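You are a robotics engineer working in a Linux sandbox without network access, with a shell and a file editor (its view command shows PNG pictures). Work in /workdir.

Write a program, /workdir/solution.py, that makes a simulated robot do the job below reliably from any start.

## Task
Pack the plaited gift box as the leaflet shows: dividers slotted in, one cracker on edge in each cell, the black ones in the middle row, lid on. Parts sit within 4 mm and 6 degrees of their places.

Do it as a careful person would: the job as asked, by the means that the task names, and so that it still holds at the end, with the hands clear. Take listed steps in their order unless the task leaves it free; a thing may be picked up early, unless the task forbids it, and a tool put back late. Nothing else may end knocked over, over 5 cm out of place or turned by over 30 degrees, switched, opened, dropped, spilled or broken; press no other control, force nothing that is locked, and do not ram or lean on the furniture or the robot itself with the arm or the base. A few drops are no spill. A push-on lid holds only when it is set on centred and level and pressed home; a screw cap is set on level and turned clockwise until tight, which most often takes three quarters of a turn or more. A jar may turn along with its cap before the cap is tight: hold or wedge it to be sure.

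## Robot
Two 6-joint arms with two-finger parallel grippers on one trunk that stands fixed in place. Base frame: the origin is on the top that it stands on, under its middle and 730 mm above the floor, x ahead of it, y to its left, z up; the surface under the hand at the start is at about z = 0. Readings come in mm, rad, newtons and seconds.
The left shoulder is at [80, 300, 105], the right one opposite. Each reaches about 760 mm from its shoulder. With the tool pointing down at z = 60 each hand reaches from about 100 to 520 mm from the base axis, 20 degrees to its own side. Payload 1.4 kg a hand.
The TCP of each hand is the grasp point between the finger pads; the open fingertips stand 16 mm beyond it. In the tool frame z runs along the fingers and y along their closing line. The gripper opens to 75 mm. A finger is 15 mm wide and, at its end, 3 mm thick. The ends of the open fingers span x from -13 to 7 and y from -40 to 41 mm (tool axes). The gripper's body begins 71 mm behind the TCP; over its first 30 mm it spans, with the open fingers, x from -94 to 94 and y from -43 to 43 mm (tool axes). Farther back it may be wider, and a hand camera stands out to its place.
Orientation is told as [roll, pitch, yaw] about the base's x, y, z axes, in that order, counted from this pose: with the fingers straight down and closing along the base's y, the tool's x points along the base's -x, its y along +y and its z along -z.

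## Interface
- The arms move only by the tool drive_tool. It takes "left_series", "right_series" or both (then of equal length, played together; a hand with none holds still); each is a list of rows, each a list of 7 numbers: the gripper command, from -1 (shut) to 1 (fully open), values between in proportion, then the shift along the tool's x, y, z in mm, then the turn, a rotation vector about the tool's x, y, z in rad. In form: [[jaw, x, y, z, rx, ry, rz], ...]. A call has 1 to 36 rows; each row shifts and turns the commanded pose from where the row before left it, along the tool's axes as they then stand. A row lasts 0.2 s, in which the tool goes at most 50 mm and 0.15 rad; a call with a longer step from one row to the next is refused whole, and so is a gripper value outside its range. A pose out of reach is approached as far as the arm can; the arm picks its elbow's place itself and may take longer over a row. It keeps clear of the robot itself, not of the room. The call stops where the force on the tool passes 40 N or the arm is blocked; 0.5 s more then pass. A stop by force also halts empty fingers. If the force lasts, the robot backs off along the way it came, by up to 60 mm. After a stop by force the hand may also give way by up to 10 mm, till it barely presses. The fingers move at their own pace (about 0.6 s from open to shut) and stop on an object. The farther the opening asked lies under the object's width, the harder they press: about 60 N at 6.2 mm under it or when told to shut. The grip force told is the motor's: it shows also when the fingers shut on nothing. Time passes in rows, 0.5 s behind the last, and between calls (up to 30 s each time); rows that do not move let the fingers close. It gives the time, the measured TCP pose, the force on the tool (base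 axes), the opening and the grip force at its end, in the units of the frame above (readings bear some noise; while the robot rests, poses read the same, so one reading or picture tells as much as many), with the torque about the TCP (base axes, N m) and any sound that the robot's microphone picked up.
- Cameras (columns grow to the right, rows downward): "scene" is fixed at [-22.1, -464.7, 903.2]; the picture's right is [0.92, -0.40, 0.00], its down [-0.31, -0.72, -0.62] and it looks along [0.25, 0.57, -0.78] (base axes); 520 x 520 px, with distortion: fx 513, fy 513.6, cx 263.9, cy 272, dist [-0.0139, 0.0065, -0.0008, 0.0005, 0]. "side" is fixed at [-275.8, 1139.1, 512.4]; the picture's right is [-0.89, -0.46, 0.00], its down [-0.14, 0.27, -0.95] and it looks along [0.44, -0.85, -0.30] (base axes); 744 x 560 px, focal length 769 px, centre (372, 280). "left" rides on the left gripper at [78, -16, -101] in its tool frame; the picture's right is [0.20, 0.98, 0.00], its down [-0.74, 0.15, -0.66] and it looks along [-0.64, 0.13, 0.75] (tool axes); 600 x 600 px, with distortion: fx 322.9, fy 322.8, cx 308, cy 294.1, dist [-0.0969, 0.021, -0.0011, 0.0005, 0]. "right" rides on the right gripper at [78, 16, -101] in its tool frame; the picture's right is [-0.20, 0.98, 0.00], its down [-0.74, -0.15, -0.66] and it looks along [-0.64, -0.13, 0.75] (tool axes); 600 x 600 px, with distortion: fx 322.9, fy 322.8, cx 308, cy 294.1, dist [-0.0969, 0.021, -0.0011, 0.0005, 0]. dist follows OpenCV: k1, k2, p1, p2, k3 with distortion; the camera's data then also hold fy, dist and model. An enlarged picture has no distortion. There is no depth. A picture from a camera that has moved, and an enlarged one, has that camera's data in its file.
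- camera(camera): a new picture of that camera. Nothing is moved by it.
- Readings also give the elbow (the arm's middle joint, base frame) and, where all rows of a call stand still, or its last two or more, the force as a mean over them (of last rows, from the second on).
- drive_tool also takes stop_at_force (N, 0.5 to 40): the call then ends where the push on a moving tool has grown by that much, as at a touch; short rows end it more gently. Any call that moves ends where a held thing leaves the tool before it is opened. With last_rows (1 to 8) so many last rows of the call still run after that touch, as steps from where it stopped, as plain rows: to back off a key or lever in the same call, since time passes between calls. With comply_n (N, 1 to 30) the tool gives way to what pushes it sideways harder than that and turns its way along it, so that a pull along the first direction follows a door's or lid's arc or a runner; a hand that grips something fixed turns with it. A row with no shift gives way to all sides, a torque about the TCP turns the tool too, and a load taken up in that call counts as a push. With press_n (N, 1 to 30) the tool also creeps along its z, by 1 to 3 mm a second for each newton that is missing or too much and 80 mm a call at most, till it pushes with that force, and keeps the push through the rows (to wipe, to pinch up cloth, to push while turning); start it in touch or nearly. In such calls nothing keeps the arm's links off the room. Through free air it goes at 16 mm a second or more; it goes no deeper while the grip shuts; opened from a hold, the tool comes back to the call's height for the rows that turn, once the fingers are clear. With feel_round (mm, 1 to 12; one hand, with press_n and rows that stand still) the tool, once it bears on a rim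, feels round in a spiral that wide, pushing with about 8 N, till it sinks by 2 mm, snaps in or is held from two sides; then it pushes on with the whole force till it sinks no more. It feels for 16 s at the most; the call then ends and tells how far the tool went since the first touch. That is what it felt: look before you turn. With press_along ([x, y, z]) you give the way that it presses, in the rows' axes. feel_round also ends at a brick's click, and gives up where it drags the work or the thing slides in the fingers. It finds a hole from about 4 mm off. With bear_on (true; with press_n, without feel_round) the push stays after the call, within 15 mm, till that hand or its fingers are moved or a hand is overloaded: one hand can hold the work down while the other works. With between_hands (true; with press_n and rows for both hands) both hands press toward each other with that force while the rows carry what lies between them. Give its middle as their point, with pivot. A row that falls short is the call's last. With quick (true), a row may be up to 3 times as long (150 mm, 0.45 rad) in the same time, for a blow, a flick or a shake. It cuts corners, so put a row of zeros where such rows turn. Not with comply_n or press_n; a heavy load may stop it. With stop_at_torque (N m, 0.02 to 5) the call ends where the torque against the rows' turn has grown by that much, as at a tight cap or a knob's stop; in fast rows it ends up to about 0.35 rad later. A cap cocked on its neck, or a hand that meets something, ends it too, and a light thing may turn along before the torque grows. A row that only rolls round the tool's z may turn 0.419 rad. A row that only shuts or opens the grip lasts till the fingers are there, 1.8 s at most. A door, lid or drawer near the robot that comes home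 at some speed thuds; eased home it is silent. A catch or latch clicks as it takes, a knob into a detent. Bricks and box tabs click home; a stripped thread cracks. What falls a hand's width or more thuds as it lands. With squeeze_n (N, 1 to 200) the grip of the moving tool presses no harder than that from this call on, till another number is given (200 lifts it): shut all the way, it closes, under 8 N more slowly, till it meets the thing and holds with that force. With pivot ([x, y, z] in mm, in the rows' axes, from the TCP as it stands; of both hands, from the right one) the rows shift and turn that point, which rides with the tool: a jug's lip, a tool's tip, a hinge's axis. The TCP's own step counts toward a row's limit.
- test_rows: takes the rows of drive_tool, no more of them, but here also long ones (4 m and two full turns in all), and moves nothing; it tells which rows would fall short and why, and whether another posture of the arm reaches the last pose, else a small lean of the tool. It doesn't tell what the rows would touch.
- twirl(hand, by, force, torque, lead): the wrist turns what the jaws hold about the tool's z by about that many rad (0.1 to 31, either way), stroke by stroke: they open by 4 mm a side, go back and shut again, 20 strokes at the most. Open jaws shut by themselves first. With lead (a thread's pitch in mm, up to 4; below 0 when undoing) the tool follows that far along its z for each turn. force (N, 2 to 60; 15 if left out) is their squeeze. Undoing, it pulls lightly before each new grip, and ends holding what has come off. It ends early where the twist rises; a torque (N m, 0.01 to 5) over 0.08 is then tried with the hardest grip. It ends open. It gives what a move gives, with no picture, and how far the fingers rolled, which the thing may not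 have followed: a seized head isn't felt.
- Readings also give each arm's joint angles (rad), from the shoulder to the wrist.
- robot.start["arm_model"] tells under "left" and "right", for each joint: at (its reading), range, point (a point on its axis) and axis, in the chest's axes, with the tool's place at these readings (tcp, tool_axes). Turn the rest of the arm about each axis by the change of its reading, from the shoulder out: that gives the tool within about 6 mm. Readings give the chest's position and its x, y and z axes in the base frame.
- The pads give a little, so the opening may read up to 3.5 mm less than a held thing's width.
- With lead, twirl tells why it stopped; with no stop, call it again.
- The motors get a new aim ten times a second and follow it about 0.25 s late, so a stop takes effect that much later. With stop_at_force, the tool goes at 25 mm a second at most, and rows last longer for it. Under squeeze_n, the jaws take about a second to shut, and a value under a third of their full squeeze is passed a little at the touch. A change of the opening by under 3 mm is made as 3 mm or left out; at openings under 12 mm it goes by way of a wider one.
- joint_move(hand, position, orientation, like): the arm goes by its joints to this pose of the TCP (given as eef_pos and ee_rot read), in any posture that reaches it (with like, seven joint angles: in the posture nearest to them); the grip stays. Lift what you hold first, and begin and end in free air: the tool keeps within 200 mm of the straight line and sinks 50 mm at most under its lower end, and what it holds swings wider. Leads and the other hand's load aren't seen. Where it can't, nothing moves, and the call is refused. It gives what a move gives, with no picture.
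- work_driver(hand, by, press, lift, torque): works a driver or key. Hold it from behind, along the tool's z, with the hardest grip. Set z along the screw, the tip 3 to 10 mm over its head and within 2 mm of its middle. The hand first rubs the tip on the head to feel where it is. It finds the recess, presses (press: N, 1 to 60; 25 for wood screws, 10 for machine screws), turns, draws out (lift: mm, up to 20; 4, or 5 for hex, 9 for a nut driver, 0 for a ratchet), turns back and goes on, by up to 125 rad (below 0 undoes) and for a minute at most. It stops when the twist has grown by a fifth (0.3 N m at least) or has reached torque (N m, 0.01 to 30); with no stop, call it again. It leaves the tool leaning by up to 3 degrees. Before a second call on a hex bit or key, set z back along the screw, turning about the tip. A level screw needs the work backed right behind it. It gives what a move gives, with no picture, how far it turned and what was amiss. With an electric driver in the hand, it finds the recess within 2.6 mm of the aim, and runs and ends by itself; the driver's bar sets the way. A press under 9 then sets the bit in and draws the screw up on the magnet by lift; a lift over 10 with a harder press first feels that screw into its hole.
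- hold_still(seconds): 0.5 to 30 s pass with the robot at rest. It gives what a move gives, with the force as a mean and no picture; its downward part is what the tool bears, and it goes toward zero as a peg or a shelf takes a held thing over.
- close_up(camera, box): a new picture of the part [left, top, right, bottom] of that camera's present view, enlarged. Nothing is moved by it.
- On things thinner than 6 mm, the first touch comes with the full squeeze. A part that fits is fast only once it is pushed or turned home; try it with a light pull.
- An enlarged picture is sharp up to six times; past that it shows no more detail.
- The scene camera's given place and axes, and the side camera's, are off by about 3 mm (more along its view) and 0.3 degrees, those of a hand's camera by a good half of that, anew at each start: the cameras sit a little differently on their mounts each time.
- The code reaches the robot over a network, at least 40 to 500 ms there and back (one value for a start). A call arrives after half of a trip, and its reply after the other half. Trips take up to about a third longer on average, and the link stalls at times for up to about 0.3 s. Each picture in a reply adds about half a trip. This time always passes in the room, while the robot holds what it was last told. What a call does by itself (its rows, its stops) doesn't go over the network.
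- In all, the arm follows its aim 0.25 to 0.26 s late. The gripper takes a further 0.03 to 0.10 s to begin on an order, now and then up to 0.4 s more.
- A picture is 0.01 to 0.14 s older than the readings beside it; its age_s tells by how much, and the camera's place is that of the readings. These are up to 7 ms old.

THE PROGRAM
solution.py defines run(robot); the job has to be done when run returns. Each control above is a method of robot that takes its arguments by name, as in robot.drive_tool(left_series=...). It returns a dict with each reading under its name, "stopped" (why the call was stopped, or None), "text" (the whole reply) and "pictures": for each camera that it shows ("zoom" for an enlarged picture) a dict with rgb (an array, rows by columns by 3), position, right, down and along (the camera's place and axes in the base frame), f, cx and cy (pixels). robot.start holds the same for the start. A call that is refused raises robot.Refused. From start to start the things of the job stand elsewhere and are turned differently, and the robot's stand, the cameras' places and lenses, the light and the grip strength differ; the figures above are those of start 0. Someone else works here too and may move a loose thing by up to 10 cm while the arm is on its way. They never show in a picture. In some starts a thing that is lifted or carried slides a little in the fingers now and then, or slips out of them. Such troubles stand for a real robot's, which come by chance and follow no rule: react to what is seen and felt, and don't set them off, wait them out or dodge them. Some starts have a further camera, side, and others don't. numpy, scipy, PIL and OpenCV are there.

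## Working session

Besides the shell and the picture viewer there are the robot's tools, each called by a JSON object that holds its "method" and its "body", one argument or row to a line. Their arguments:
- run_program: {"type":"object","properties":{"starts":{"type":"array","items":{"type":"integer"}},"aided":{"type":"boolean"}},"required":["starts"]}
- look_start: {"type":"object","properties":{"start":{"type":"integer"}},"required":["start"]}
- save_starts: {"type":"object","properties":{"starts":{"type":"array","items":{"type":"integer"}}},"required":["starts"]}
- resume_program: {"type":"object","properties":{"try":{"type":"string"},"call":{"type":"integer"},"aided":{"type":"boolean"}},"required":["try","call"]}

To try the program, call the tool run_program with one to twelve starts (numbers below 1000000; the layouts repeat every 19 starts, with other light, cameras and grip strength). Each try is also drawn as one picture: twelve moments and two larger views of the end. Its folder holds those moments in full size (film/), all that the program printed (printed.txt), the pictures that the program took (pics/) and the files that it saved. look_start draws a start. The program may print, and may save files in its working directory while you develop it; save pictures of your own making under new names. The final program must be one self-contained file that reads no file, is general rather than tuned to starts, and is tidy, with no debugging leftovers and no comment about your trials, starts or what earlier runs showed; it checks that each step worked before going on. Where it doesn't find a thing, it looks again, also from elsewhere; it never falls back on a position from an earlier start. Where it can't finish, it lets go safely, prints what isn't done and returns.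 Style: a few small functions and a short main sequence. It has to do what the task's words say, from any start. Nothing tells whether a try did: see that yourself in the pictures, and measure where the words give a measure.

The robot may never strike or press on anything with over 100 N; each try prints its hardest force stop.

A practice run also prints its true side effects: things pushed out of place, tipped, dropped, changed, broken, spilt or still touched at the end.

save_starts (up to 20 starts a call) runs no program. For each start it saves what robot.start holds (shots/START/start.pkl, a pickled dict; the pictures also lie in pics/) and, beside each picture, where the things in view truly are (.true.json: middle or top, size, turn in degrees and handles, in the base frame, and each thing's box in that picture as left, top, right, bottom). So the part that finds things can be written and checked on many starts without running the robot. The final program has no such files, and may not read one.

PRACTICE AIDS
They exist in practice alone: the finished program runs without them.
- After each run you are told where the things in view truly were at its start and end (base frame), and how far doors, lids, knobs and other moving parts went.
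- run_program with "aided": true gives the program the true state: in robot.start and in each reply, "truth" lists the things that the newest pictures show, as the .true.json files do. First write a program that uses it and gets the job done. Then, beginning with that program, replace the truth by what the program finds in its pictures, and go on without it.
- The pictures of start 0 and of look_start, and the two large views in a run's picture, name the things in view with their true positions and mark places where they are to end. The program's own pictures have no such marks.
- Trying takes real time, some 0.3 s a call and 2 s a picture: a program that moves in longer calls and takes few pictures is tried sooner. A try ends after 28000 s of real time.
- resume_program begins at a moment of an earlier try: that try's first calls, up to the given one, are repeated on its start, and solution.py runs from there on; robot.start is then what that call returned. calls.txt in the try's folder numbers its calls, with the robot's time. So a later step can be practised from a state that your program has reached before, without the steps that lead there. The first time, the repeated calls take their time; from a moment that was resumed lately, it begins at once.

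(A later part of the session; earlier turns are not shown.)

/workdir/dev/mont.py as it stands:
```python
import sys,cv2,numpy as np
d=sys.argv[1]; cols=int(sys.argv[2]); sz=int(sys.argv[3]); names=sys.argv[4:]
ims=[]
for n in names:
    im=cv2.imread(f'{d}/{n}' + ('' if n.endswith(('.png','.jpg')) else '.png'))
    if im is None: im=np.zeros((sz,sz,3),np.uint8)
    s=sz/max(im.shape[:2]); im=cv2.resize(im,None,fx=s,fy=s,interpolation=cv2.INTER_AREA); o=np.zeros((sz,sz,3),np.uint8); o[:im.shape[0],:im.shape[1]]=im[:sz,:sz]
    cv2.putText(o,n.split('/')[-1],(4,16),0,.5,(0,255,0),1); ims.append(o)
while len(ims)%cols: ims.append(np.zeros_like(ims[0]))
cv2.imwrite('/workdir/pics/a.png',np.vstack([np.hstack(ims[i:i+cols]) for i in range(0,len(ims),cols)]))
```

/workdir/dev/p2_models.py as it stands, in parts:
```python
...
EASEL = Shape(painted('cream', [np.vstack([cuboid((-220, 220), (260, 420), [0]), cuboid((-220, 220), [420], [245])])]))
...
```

```bash
cd /workdir
for s in 209 213 216 228; do echo "### $s"; awk '/^DRAG /{print; f=1; next} f&&/^  [lr] t/{if($3=="n12"||$3=="n36"){print; if($3=="n36")f=0}} /^DRAGGED/{print}' runs/064_start$s/log.txt | sed 's/  */ /g' | cut -c1-150; done
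```

```text
### 209
DRAG left from [443.8 237.8 14.7] [-0.2 -1. -0.1] by [-25.9 -96.6 0. ] on [435.6 213.7 28.6]
 l t168 n12 sum [0. 0. 0.] at [434.2 212.5 28.4] F [0.6, -0.4, 2.4] op 0.0 45.9 
 l t176 n36 sum [ 25.8 -96.6 -0.2] at [406.8 120.7 15.2] F [-1.3, 1.1, -0.3] op 0.0 46.2 
DRAGGED [440.5 226.1 15. ] [-0.2 -1. -0. ]
DRAG left from [429.1 226.4 14.8] [-0.1 1. 0.1] by [ 37.5 -65. 0. ] on [413.3 206.1 29.2]
 l t543 n12 sum [0. 0. 0.] at [413.8 205.4 28.1] F [1.2, 0.4, 3.2] op 0.0 41.7 
 l t551 n36 sum [-37.4 -65. -0.1] at [437.8 156.5 17. ] F [-1.9, 1.2, 3.3] op 0.0 41.9 
DRAGGED [432.8 221.9 12.9] [-0.1 1. 0.1]
DRAG left from [372.2 227.4 12.7] [-0.1 0.9 -0.3] by [-25.9 96.6 0. ] on [362.2 221.9 29.8]
 l t904 n12 sum [0. 0. 0.] at [361.7 220.2 26.9] F [1.3, -0.9, 2.9] op 0.0 40.3 
 l t912 n36 sum [26.2 96.5 -0.9] at [343.4 309.2 15. ] F [2.2, -2.2, 3.8] op 0.0 41.0 
DRAGGED [367.4 234.5 11.4] [ 0. 0.9 -0.4]
DRAG left from [366.9 236.1 2. ] [ 0. 1. -0.] by [-25.9 96.6 0. ] on [365.9 239. 19.5]
 l t1078 n12 sum [0. 0. 0.] at [366. 237.9 17.1] F [0.6, -0.3, 1.4] op 0.0 44.0 
 l t1086 n36 sum [24.7 96.9 -0.3] at [345.1 330.4 17. ] F [1.7, -1.9, 4.4] op 0.0 44.0 
DRAGGED [349.3 311.6 0.6] [-0. -1. -0.]
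DRAG right from [ 320.2 -149.8 12.3] [-0. -1. 0.1] by [-12.9 -48.3 0. ] on [ 318.7 -153.2 39.2]
 r t1459 n12 sum [0. 0. 0.] at [ 319.4 -151.8 35.7] F [2.5, 0.4, 1.8] op 0.0 46.0 
 r t1467 n36 sum [ 13.2 -48.2 0. ] at [ 302.8 -198.6 26.8] F [0.3, 0.7, 0.0] op 0.0 45.8 
DRAGGED [ 319.5 -152.9 12.7] [0. 1. 0.1]
### 213
DRAG left from [441.4 138.9 19.5] [ 0. 1. -0.] by [-25.9 96.6 0. ] on [439.9 139.2 37. ]
 l t409 n12 sum [-62.9 -21.2 38.4] at [439.5 137.1 112.5] F [-2.7, 1.1, -0.8] op 75.0 0.0 
 l t420 n12 sum [0. 0. 0.] at [439.7 142.1 34.8] F [1.1, -0.5, 3.6] op 0.0 39.9 
 l t427 n36 sum [-26.1 96.5 0. ] at [418.4 233.9 30.8] F [2.2, -0.2, 2.0] op 0.0 40.2 
DRAGGED [425.5 211.3 19.8] [ 0. -1. -0.]
DRAG left from [160.5 -95.3 13.6] [0. 1. 0.1] by [-35.4 35.4 0. ] on [ 162.8 -100.8 40.3]
 l t1047 n12 sum [0. 0. 0.] at [162.1 -99.8 40.8] F [0.3, -0.6, 2.9] op 0.0 40.2 
 l t1055 n36 sum [13. 48.3 -0.4] at [134.3 -75.6 41.5] F [0.7, -1.0, 4.1] op 0.0 40.1 
DRAGGED [156.6 -92. 11.6] [0. 1. 0.1]
### 216
DRAG right from [385.6 -3.8 5.9] [ 0. -1. 0.2] by [ 70.7 -70.7 0. ] on [390.9 -2. 22.6]
 r t198 n12 sum [0. 0. 0.] at [392.8 0.8 23. ] F [0.8, 0.3, 2.4] op 0.0 40.5 
 r t206 n36 sum [ 96.6 -25.9 -0.4] at [460.8 -65.9 18.4] F [-1.0, -0.3, 1.3] op 0.0 40.4 
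DRAGGED [425.4 -37.5 2.5] [ 0. -1. -0.]
DRAG left from [430.7 45.4 13.1] [-0.1 1. 0.1] by [ -0. -100. 0.] on [423.1 20.6 26.3]
 l t877 n12 sum [0. 0. 0.] at [421.9 13.8 29. ] F [0.7, 0.0, 3.9] op 0.0 41.8 
 l t885 n36 sum [ -2.8 -99.9 2.9] at [429.2 -62.4 18.1] F [-1.1, 4.1, 2.7] op 0.0 41.4 
DRAGGED [433.6 30.7 11.5] [-0.1 1. 0. ]
DRAG left from [456.3 54.5 13.4] [-0.1 1. 0.1] by [ -0. -100. 0.] on [443.8 30.4 26.7]
 l t1124 n12 sum [0. 0. 0.] at [443. 25.8 25.4] F [0.2, 0.9, 3.2] op 0.0 36.5 
 l t1132 n36 sum [ 0.2 -100. 0.1] at [446.6 -55.8 14.1] F [-0.9, 4.6, 2.7] op 0.0 37.0 
DRAGGED [459.5 36.9 11.5] [-0.1 1. 0.1]
DRAG left from [347.7 58.5 6. ] [ 0. 1. -0.] by [29. -7.8 0. ] on [345.9 58.3 23.5]
 l t1499 n12 sum [-61.9 17. 14.4] at [344.4 57.8 111.7] F [-0.3, 0.4, -0.3] op 75.0 0.1 
 l t1512 n12 sum [0. 0. 0.] at [349.6 60.1 17.9] F [1.0, -0.2, 3.2] op 0.0 38.2 
 l t1520 n36 sum [-29. -7.6 0.1] at [366.2 55.5 17.9] F [-1.2, 0.6, 2.6] op 0.0 37.7 
DRAGGED [363.1 54.1 3.9] [0. 1. 0.]
DRAG right from [ 428.4 -125.4 11.4] [0. 1. 0.1] by [ -0. -30. 0.] on [ 426.3 -126.1 38.1]
 r t1903 n12 sum [0. 0. 0.] at [ 427.8 -124.5 38.4] F [0.0, 0.3, 2.3] op 0.0 40.2 
 r t1911 n36 sum [ 0. -30. -0.] at [ 428.9 -145. 38.5] F [1.4, 1.4, 1.8] op 0.0 39.7 
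DRAGGED [ 428.3 -139.7 11.1] [-0. 1. 0.1]
### 228
DRAG None from [388.7 198.5 15.1] [ 0. -1. 0.1] by None on None
 l t243 n12 sum [0. 0. 0.] at [449.3 100.6 21.3] F [-0.4, 1.1, 3.2] op 43.5 10.5 
 l t321 n12 sum [0. 0. 0.] at [458.1 109.9 19.6] F [1.7, 0.5, 2.8] op 64.0 0.1 
 l t341 n36 sum [ -51.6 -151. -155.5] at [264.6 -95.4 200.7] F [1.6, -0.3, 0.5] op 43.5 8.2 
DRAG left from [419.8 201.9 14.1] [-0.1 1. 0.1] by [ 25.9 -96.6 0. ] on [405.8 180.6 28.6]
 l t576 n12 sum [0. 0. 0.] at [408.3 178.4 28. ] F [1.0, -0.2, 3.6] op 0.0 42.3 
 l t584 n36 sum [-24.6 -96.9 0.1] at [426.2 102.4 17.9] F [-0.5, 3.9, 4.2] op 0.0 42.8 
DRAGGED [420.9 189.8 13.3] [-0.1 1. 0.1]
DRAG left from [360.7 213.7 11.6] [ 0. -0.9 -0.3] by [-25.9 96.6 0. ] on [351.8 209.6 28.7]
 l t963 n12 sum [0. 0. 0.] at [353.5 206.3 25.9] F [0.7, 0.0, 2.6] op 0.0 42.7 
 l t970 n36 sum [24.7 96.9 -0.8] at [331.5 291.8 14.1] F [1.6, -1.9, 3.7] op 0.0 42.9 
DRAGGED [355.7 219.8 11.4] [ 0. 0.9 -0.4]
DRAG left from [357.3 220.4 1.7] [-0. 1. 0.] by [-25.9 96.6 0. ] on [356.1 220.3 19.2]
 l t1129 n12 sum [0. 0. 0.] at [359.4 216.9 16.9] F [1.2, 0.7, 2.9] op 0.0 45.7 
 l t1137 n36 sum [23.9 97.1 -0.2] at [335.9 308. 16.5] F [1.6, -0.2, 3.3] op 0.0 46.2 
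DRAGGED [337.6 297.5 2.9] [-0. 1. 0.]
DRAG right from [ 320.8 -164.4 11.9] [0. 1. 0.1] by [-15. -26. 0.] on [ 318.4 -166.6 38.7]
 r t2300 n12 sum [0. 0. 0.] at [ 320.1 -166.1 34.4] F [-0.1, -0.3, 2.4] op 0.0 45.1 
 r t2308 n36 sum [ 15.3 -25.8 0. ] at [ 309.7 -187.5 34.3] F [1.8, 1.7, 1.6] op 0.0 44.8 
DRAGGED [ 319.8 -168. 11.5] [-0. 1. 0.1]
```

```bash
cd /workdir; for d in runs/0[3-6]*; do if [ -f $d/log.txt ] && ! grep -q FORCED $d/log.txt; then g=$(grep -h -i 'TROUBLE.*slip' $d/log.txt | cut -c9-60 | tr '\n' ';'); [ -n "$g" ] && echo "$d $g"; fi; done | grep -v '06[234]_\|05[789]_' | head -50; grep -l -i "slip" runs/0[2-5]*/printed.txt | wc -l; ls -d runs/0[2-6]* | wc -l
```

```text
runs/030_start102 pink Slipped();
runs/030_start105 black Slipped();
runs/030_start106 lid Slipped();
runs/030_start107 lid Slipped();
runs/040_start110 black Slipped();
runs/040_start111 black Slipped();
runs/040_start112 black Slipped();
runs/040_start113 black Slipped();
runs/040_start8 black Slipped();
runs/043_start110 black Slipped();
runs/043_start112 pink Slipped();
runs/043_start8 black Slipped();
runs/053_start137 yellow slip@220,199,168;
runs/055_start131 black slip@150,115,154;
runs/055_start133 black slip@161,222,105;black slip@151,104,152;
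runs/055_start134 black slip@449,-260,153;
runs/055_start135 black slip@149,80,161;black slip@156,78,72;
runs/056_start136 long slip@329,161,140;lid slip@448,-278,173;
runs/056_start138 long slip@150,28,137;lid slip@447,-315,167;
runs/056_start139 long slip@449,-420,140;lid slip@388,-584,159;
runs/056_start140 long slip@152,32,145;lid slip@449,-249,168;
runs/061_start171 yellow slip@319,117,91;
39
154
```

```bash
cd /workdir; python3 dev/mont.py runs 3 500 064_start211/fail0.png 064_start211/fail2.png 064_start222/fail2.png 064_start225/fail2.png 064_start226/fail0.png 064_start226/fail1.png; for s in 211 222 225 226; do echo "#### $s"; grep 'TROUBLE\|^==\|SHARP\|GRIP\|^DRAG' runs/064_start$s/log.txt | sed 's/mount.*//; s/  */ /g' | cut -c1-140 | awk -v s=$s '(s==211||s==226)&&/long slip/&&!d{f=1;d=1} (s==222||s==225)&&/short slip/{f=1} f' | head -19; done
```

```text
#### 211
TROUBLE long slip@370,-40,136
SHARP [1.6, 1.74] [449.4 -1.1 22.5] [-0. -0.9 0.4] true-est [-2.5 -0.7 5.2] y6 t68
DRAG left from [449.4 -1.1 22.5] [-0. -0.9 0.4] by [ 0. 100. 0.] on [450.2 8.3 37.2]
SHARP [0.8, 0.45] [ 405.8 -614.6 16.2] [-0. -0.7 0.7] 
DRAGGED [ 405.8 -614.6 16.2] [-0. -0.7 0.7]
== long right False [-0. 1. -0.] 55.5 [ 405.7 -599.9 -0.2] [-0. 0.7 0.7]
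TROUBLE long the hand is held up
SHARP [0.24, 0.26] [ 319.1 -630.5 32.4] [-0.1 0.8 -0.6] 
SHARP [0.22, 0.25] [ 329.6 -679.8 74.5] [-0.1 -0.9 0.3] 
SHARP [0.26, 0.25] [ 264. -633.3 44.8] [ 0.3 -0.9 -0.3] 
SHARP [0.26, 0.24] [ 369.7 -617.7 70.6] [-0.1 -0.9 0.4] 
SHARP [0.33, 0.36] [ 202.7 -586.7 35.1] [ 0.1 0.8 -0.6] 
SHARP [0.2, 0.19] [ 237.4 -642.8 74.5] [0.3 0.9 0.2] 
SHARP [0.59, 0.51] [ 436.2 -596.9 17. ] [-0. -0.7 0.7] 
DRAG right from [ 436.2 -596.9 17. ] [-0. -0.7 0.7] by [-70.7 70.7 0. ] on [ 428. -592.5 31.4]
TROUBLE long the long cannot be seen where expected
SHARP [0.24, 0.27] [ 366.6 -637.2 28.3] [0.2 0.8 0.5] 
SHARP [0.23, 0.18] [ 403.4 -668.9 21.2] [0.3 0.9 0.3] 
SHARP [0.26, 0.27] [ 319.9 -617.4 48.7] [0.7 0.7 0.3] 
#### 222
TROUBLE short slip@363,-1,155
SHARP [1.13, 1.14] [368.8 18.1 14.4] [ 0.1 -0.9 -0.3] true-est [ 0.3 -0.2 1.9] y15 t69
DRAG right from [368.8 18.1 14.4] [ 0.1 -0.9 -0.3] by [ 25. -43.3 0. ] on [372.5 30.3 30.7]
SHARP [1.28, 1.47] [374.4 6.7 13.2] [ 0. -0.9 0.5] true-est [ 1. -0.7 -1.7] y23 t58
DRAGGED [374.4 6.7 13.2] [ 0. -0.9 0.5]
== short left False [-0.3 1. -0. ] 55.5 [391.6 14.6 2. ] [0.5 0.2 0.9]
GRIP [-2.5 2.4 -4.7 -0.4 -0.5 -0.4] 
TROUBLE short slip@397,-18,49
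SHARP [1.01, 1.13] [375.6 5.7 10.2] [ 0. -0.9 0.5] true-est [-0.8 -2. 0.3] y30 t60
DRAG right from [375.6 5.7 10.2] [ 0. -0.9 0.5] by [-15. 26. 0.] on [382.1 5.6 27.4]
SHARP [1.11, 1.17] [372.2 6.3 11.4] [0. 0.9 0.5] true-est [-0.4 2.1 -2.5] y33 t61
DRAGGED [372.2 6.3 11.4] [0. 0.9 0.5]
== short left False [ 0.3 -1. -0. ] 55.5 [388.6 16.4 0.8] [0.4 0.3 0.9]
GRIP [-5.5 3.8 -5.5 -0.6 -2. -0.8] 
TROUBLE short the hand does not get there
SHARP [1.2, 1.06] [373.9 7.6 10.5] [-0. 0.9 0.4] true-est [-0.2 1.8 -0.3] y33 t61
DRAG right from [373.9 7.6 10.5] [-0. 0.9 0.4] by [ 15. -26. 0.] on [380.4 9.3 27.9]
SHARP [1.29, 1.21] [376.8 -0.4 12.9] [0. 0.9 0.5] true-est [-0.6 1.3 -2.1] y28 t59
DRAGGED [376.8 -0.4 12.9] [0. 0.9 0.5]
#### 225
TROUBLE short slip@323,147,145
SHARP [1.42, 1.17] [316.1 164.5 22.2] [ 0. -0.5 0.9] true-est [-0.8 3.5 -0.5] y-7 t31
TROUBLE short no hand can get at it
SHARP [1.2, 1.46] [317.5 164.2 20.4] [ 0. -0.5 0.9] true-est [-0.6 3.9 1.7] y-7 t31
TROUBLE short no hand can get at it
SHARP [1.45, 1.2] [316.5 164.4 22.8] [ 0. -0.5 0.9] true-est [-0.8 4.2 -0.9] y-7 t31
TROUBLE short no hand can get at it
SHARP [1.4, 1.13] [316.1 164.4 18.6] [-0. 0.5 0.9] true-est [ 0.6 -1.7 2.7] y-7 t31
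TROUBLE short no hand can get at it
SHARP [1.4, 1.17] [316.6 164.4 22.6] [-0. 0.5 0.9] true-est [ 0.8 -4.2 -0.6] y-7 t31
TROUBLE short no hand can get at it
== black right True [-0.4 0. -0.9] 43 [172.3 219.9 38.5] [0. 0. 1.]
GRIP [-1.1 -0.3 -1. -0.2 -0.1 -0.1] 
TROUBLE black slip@408,-46,161
DRAG right from [395.1 -67. 12.4] [0. 1. 0.1] by [ 0. 30. 0.] on [395.4 -64.2 39.2]
DRAGGED [395.3 -64.8 11. ] [0. 1. 0.1]
== black right False [-0. -1. -0.] 75 [395.3 -64.8 11. ] [-0. -0. 1.]
GRIP [ 1.4 1.3 0.9 -0.2 -0.2 -0. ] 
== black left True [-0.4 0. -0.9] 43 [313.4 -84.4 200.2] [-0.3 0.3 0.9]
#### 226
TROUBLE long slip@432,164,138
SHARP [2.03, 2.26] [429.5 160.6 25. ] [ 0. -0.9 0.4] true-est [0.2 0.5 1. ] y-9 t68
DRAG left from [429.5 160.6 25. ] [ 0. -0.9 0.4] by [ -0. -75. 0.] on [433.7 154.2 40.9]
SHARP [1.83, 2.06] [427.8 156. 26. ] [-0.2 0.9 0.3] true-est [ 2.2 -0.5 -0.2] y-13 t70
DRAGGED [427.8 156. 26. ] [-0.2 0.9 0.3]
TROUBLE long no hand can get at it
SHARP [1.86, 2.07] [427.9 155.8 25.9] [-0.2 0.9 0.3] true-est [ 2. -0.5 -0.1] y-13 t70
DRAG left from [427.9 155.8 25.9] [-0.2 0.9 0.3] by [ -0. -75. 0.] on [427.2 130.5 37.6]
SHARP [2.03, 2.29] [431.1 152.8 18.6] [-0. 1. -0.] true-est [3.1 0.4 0.8] y-15 t90
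DRAGGED [431.1 152.8 18.6] [-0. 1. -0.]
== long left False [ 0. -1. -0.] 64 [452.3 147.2 18.9] [-0. -0. 1.]
GRIP [ 1. -0.3 2.2 1.1 0.2 -0. ] 
== long right True [ 0.1 0. -1. ] 23 [341.4 78.4 152.8] [-0.3 -0.2 0.9]
TROUBLE long the hand is held up
SHARP [2.51, 2.22] [392.5 121.4 13.6] [ 0.1 -0.9 -0.3] true-est [-0.1 1.8 -0.5] y32 t108
== long right False [ 0. 1. -0.] 64 [410.4 132. 20.8] [-0.3 -0.2 0.9]
GRIP [-0.1 -0.4 -1.6 -0.2 -0.2 0.1] 
TROUBLE long the fingers shut on nothing
SHARP [2.48, 2.15] [392. 120.9 12.7] [-0. -0.9 -0.5] true-est [-0.6 2.1 -0.3] y33 t117
```

View /workdir/pics/a.png

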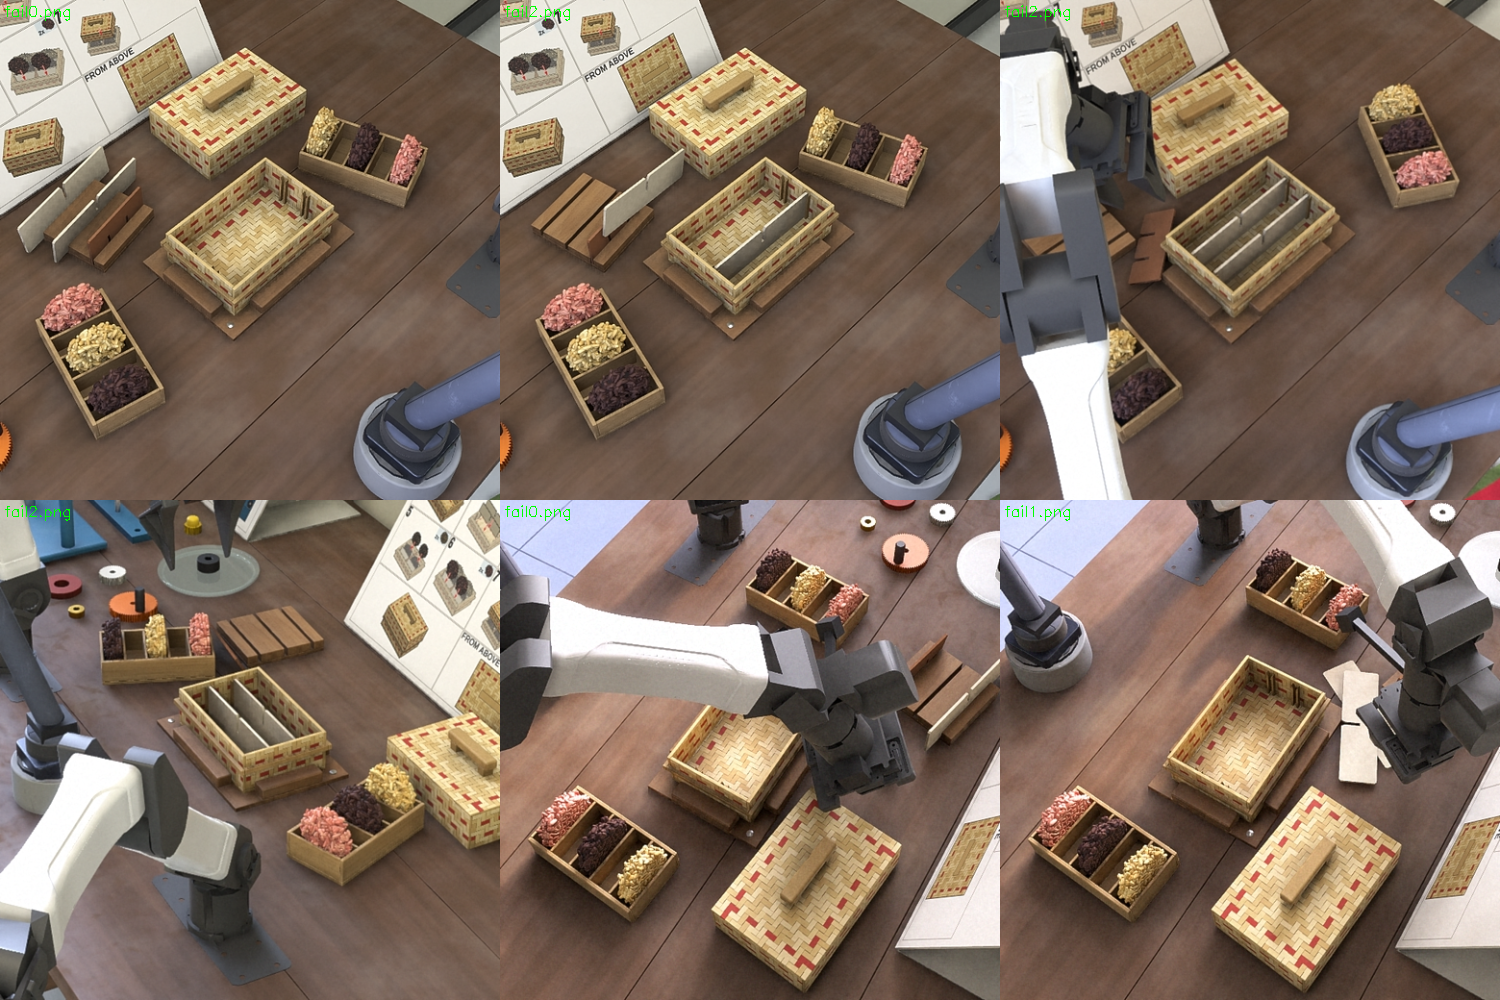

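```bash
cd /workdir; for r in $(ls runs | cut -c1-3 | sort -u | awk '$1>=20'); do n=$(ls -d runs/${r}_* | wc -l); f=$(cat runs/${r}_*/log.txt 2>/dev/null | grep -c FORCED); s=$(grep -il "slip" runs/${r}_*/printed.txt runs/${r}_*/log.txt 2>/dev/null | cut -d/ -f2 | sort -u | wc -l); c=$(cat runs/${r}_*/calls.txt | wc -l); echo "$r n=$n forced=$f withslip=$s calls/run=$((c/n))"; done | awk '$2!="n=1"'; grep -h -i "left the\|leaves the\|slid" runs/06[01]_*/log.txt | cut -c1-220 | head; cat runs/06[01]_*/printed.txt | grep -v "^\[" | cut -c1-200 | head -40
```

```text
020 n=3 forced=0 withslip=0 calls/run=176
021 n=8 forced=0 withslip=0 calls/run=505
025 n=6 forced=0 withslip=2 calls/run=450
026 n=10 forced=0 withslip=3 calls/run=441
030 n=12 forced=0 withslip=4 calls/run=504
040 n=6 forced=0 withslip=5 calls/run=267
042 n=2 forced=0 withslip=0 calls/run=253
043 n=4 forced=0 withslip=3 calls/run=451
050 n=4 forced=26 withslip=0 calls/run=381
051 n=4 forced=35 withslip=0 calls/run=290
052 n=5 forced=0 withslip=0 calls/run=501
053 n=3 forced=0 withslip=1 calls/run=768
055 n=4 forced=0 withslip=4 calls/run=381
056 n=4 forced=0 withslip=4 calls/run=236
057 n=4 forced=0 withslip=4 calls/run=125
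058 n=4 forced=0 withslip=4 calls/run=1078
059 n=6 forced=0 withslip=5 calls/run=1643
060 n=10 forced=0 withslip=0 calls/run=1053
061 n=10 forced=0 withslip=1 calls/run=926
062 n=6 forced=0 withslip=6 calls/run=1091
063 n=8 forced=32 withslip=8 calls/run=766
064 n=8 forced=23 withslip=8 calls/run=1101
  l t869 n5 sum [ -8.6   3.6 -33.7] at [325.2  15.3 109.7] F [-1.9, 1.7, -0.3] op 23.0 4.4 stopped in row 5 (left hand): the held thing left the tool; the commanded pose is now the measured one 
  r t1700 n2 sum [ 2.2 -0.4  8.4] at [254.9 -81.7  89.1] F [0.2, -0.5, -0.5] op 23.0 4.8 stopped in row 2 (right hand): the held thing left the tool; the commanded pose is now the measured one 
  r t706 n5 sum [ -6.4   0.1 -34.4] at [ 294.3 -154.   101.7] F [-0.9, -0.2, -1.2] op 23.1 4.2 stopped in row 5 (right hand): the held thing left the tool; the commanded pose is now the measured one 
  r t331 n40 sum [-152.8 -141.4  -47.3] at [ 268.4 -247.5  161.8] F [-1.8, -0.9, -1.2] op 22.9 4.4 stopped in row 27 (right hand): the held thing left the tool; the commanded pose is now the measured one 
  r t530 n29 sum [-71.2 115.9 -30.3] at [ 294.9 -129.7  165.9] F [0.9, 1.6, 1.0] op 22.7 4.2 stopped in row 5 (right hand): the held thing left the tool; the commanded pose is now the measured one 
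  r t943 n3 sum [-3.8 -2.7 11.8] at [258.6 -30.3 156.2] F [1.4, 1.3, -1.1] op 22.7 4.0 stopped in row 1 (right hand): the held thing left the tool; the commanded pose is now the measured one 
yellow off [3.  1.  0.3] box; yellow off [ 2.6  3.8 -0.7] yellow; long it does not go in; short it does not go in; yellow off [ 2.8  2.9 -0.5] box; yellow off [4.2 0.3 0. ] box; yellow off [ 3.  -1.6 
```

```bash
cd /workdir; echo "sharpen scores (true-positive vs none):"; cat runs/06[234]_*/log.txt | awk '/^FOUND/{n=$2} /^SHARP/{gsub(/[\[\],]/,""); m=($2>$3)?$2:$3; print n, (/true-est/?"T":"F"), m}' | sort -k1,1 -k2,2 -k3,3n | awk '{k=$1" "$2; a[k]=a[k]" "$3} END{for(k in a) print k":",substr(a[k],1,150), "...", substr(a[k],length(a[k])-60)}'; echo; n=$(grep -n 'TROUBLE long the hand is held up' runs/064_start226/log.txt | head -1 | cut -d: -f1); sed -n "$((n-26)),$((n+16))p" runs/064_start226/log.txt | grep -v 'fing 0\|fing 1' | sed 's/  */ /g' | cut -c1-150; echo; grep -A12 -m1 '^DRAG left' runs/064_start211/log.txt >/dev/null; grep 'FOUND\|^      T ' runs/064_start211/log.txt | sed -n 3,14p | sed 's/  */ /g' | cut -c1-190
```

```text
sharpen scores (true-positive vs none):
short T:  np.float64(0.95) np.float64(1.03) np.float64(1.07) np.float64(1.08) np.float64(1.12) np.float64(1.34) np.float64(1.38) np.float64(1.38) np.float64(1. ... 55 1.55 1.56 1.58 1.58 1.6 1.61 1.62 1.66 1.67 1.68 1.68 1.69
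long F:  np.float64(0.18) np.float64(0.4) 0.2 0.23 0.23 0.25 0.26 0.26 0.26 0.26 0.27 0.27 0.27 0.28 0.3 0.36 0.51 0.51 0.56 0.59 0.66 0.78 0.8 0.86 0.88 0.91 ... 36 0.51 0.51 0.56 0.59 0.66 0.78 0.8 0.86 0.88 0.91 0.93 0.96
long T:  np.float64(0.73) np.float64(1.57) np.float64(1.7) np.float64(1.86) np.float64(1.87) np.float64(2.03) np.float64(2.03) np.float64(2.14) np.float64(2.1 ... 37 2.38 2.38 2.39 2.42 2.42 2.43 2.46 2.48 2.5 2.51 2.51 2.51

 fit 064 fingers sc 0.28 n 225 d [-0.5 0.6 -0.5] [0. 0.1 0. ]
 r t428 n1 sum [ 0.1 -0.1 11.1] at [306. 56.3 219.1] F [0.5, 0.3, 0.8] op 23.1 0.1 
 fit 065 fingers sc 0.27 n 218 d [-0.2 0.1 -0.6] [ 0. -0. -0.1]
 r t429 n1 sum [ 0.4 -0.9 8.4] at [309.4 57.7 212.2] F [1.6, 2.0, 1.2] op 23.1 0.1 
 fit 066 fingers sc 0.27 n 219 d [-0.4 -0.3 0.1] [0. 0. 0.]
 r t430 n1 sum [0.9 0.2 5.9] at [311.1 59. 205.7] F [0.8, 0.8, 0.1] op 23.1 0.1 
 fit 067 fingers sc 0.26 n 216 d [-1.6 -0.1 -0.5] [-0.1 0. -0.1]
 fit 067 long sc 0.27 n 208 d [-0.2 -0. -0. ] [-0. -0. -0.]
 r t431 n1 sum [ 1.9 -0. 7. ] at [313.6 61.3 203.9] F [0.6, -0.2, 0.3] op 23.1 0.0 
 fit 068 fingers sc 0.26 n 219 d [-1.5 0.1 0.5] [-0.1 -0.3 -0. ]
 r t432 n1 sum [ 3.4 -0.7 9.7] at [316.1 62.4 187.6] F [1.3, 1.1, 1.2] op 23.1 0.1 
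 fit 069 fingers sc 0.27 n 195 d [-2.6 0.2 1.1] [ 0. -0.8 -0.1]
 r t433 n1 sum [0. 0. 0.] at [317.4 62.7 184.6] F [0.2, 0.7, -0.2] op 23.1 0.0 
 r t435 n5 sum [ -4.5 1.4 -39.7] at [305.7 53.3 224.5] F [0.4, -0.8, -1.2] op 23.1 0.1 
TROUBLE long the hand is held up
 r t447 n53 sum [ -132.7 -1254.4 206. ] at [-399. -731.7 187.5] F [3.6, 3.3, -1.8] op 23.1 0.1 
 l t453 n25 sum [ 8.6 21.6 123.9] at [432.4 73.7 123.6] F [0.8, -1.0, 0.3] op 43.5 10.2 
 fit 070 box sc 0.46 n 1530 d [0.9 5. 0.4] [-0.4 0.1 0.7]
 l t456 n8 sum [14.1 1.6 90.7] at [425. 78. 33.] F [-3.8, 2.0, -0.1] op 43.9 10.6 
 l t459 n12 sum [0. 0. 0.] at [424.3 79.1 20.6] F [0.6, -1.1, 1.5] op 43.7 10.7 
 l t460 n1 sum [0. 0. 0.] at [424.2 79.1 20. ] F [0.2, -0.3, 0.4] op 57.6 0.2 
 l t462 n6 sum [ -0.1 -1.2 -40. ] at [427.4 76. 55.3] F [3.7, -1.9, -0.4] op 57.6 0.0 
 l t470 n34 sum [ 85.1 86.1 -184.9] at [351.1 221. 203.3] F [1.0, 0.4, 1.6] op 57.6 0.0 
 l t471 n1 sum [0. 0. 0.] at [351.2 221.2 203.5] F [-0.4, 0.5, -0.3] op 74.6 0.1 
 T long(99,106,12)y-58 t108 long(194,175,27)y-98 t0 short(121,186,27)y-98 t7
 fit 071 box sc 0.37 n 2139 d [ 4.5 -3.1 1.3] [ 1.1 -0.2 0.4]
 l t479 n27 sum [ 84.3 -37.3 17.4] at [260.9 111. 175.1] F [-0.2, 1.7, -1.6] op 74.6 0.1 
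 l t479 n1 sum [0. 0. 0.] at [261.1 111.2 175.1] F [0.1, -0.3, 0.7] op 74.6 0.1 

 T long(154,79,25)y-84 t68 short(131,91,27)y-84 t7
FOUND long h[10, 11, 12] in long at [168.5 78.6 15.4] z-row [-10. -94. 34.] true-est [-2.3 -4. 16.7] y6 t68 | lo0.34 lo0.07 lo0.20 bl-0.17 bo-0.65 bo-0.44
FOUND long h[14, 16, 18] in long at [161.3 79.3 17.9] z-row [-11. 90. -41.] true-est [-1. 3.3 -9.5] y6 t68 | lo0.66 lo0.03 lo0.20 bl-0.09
 T long(161,101,27)y-78 t7 long(200,116,27)y-78 t7 short(124,100,27)y-78 t0 slotted(161,108,9)y-78 t0
FOUND long h[23, 24, 25] in long at [273.4 133.6 1.5] z-row [ 0. 100. 0.] | lo0.11 lo0.11 lo0.09 bl-0.28 bo-0.24 bo-0.06
FOUND long h[27, 29, 31] in long at [291.4 57.7 22. ] z-row [ 0. 0. 100.] | lo0.04 lo0.02 lo0.02
FOUND long h[23, 24, 25] in long at [274. -27.1 1.5] z-row [ 0. 100. 0.] | lo0.05 lo0.06 lo0.05 bl-0.27 bo-0.24 bo-0.06
FOUND long h[32] in long at [ 136.1 -525.6 46.5] z-row [ -0. -63. -77.] | lo1.89 lo1.19 lo1.56 bl0.14 bo-0.68 bo-0.62
FOUND long h[33, 34, 35] in long at [ 126.8 -547.7 36.4] z-row [ -6. -84. 54.] | lo1.50 lo1.30 lo1.10
FOUND long h[41, 42, 43] in long at [ 61.1 -541.4 52.1] z-row [ 59. -75. -30.] | lo1.56 lo1.15 lo0.92
FOUND long h[44, 45, 46] in long at [ 28.2 -547.5 40.3] z-row [ -8. -86. 50.] | lo1.82 lo1.52 lo1.20
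FOUND long h[41, 42, 43] in long at [ 100.3 -601.7 48.1] z-row [47. 66. 59.] | lo1.34 lo0.97 lo0.73
```

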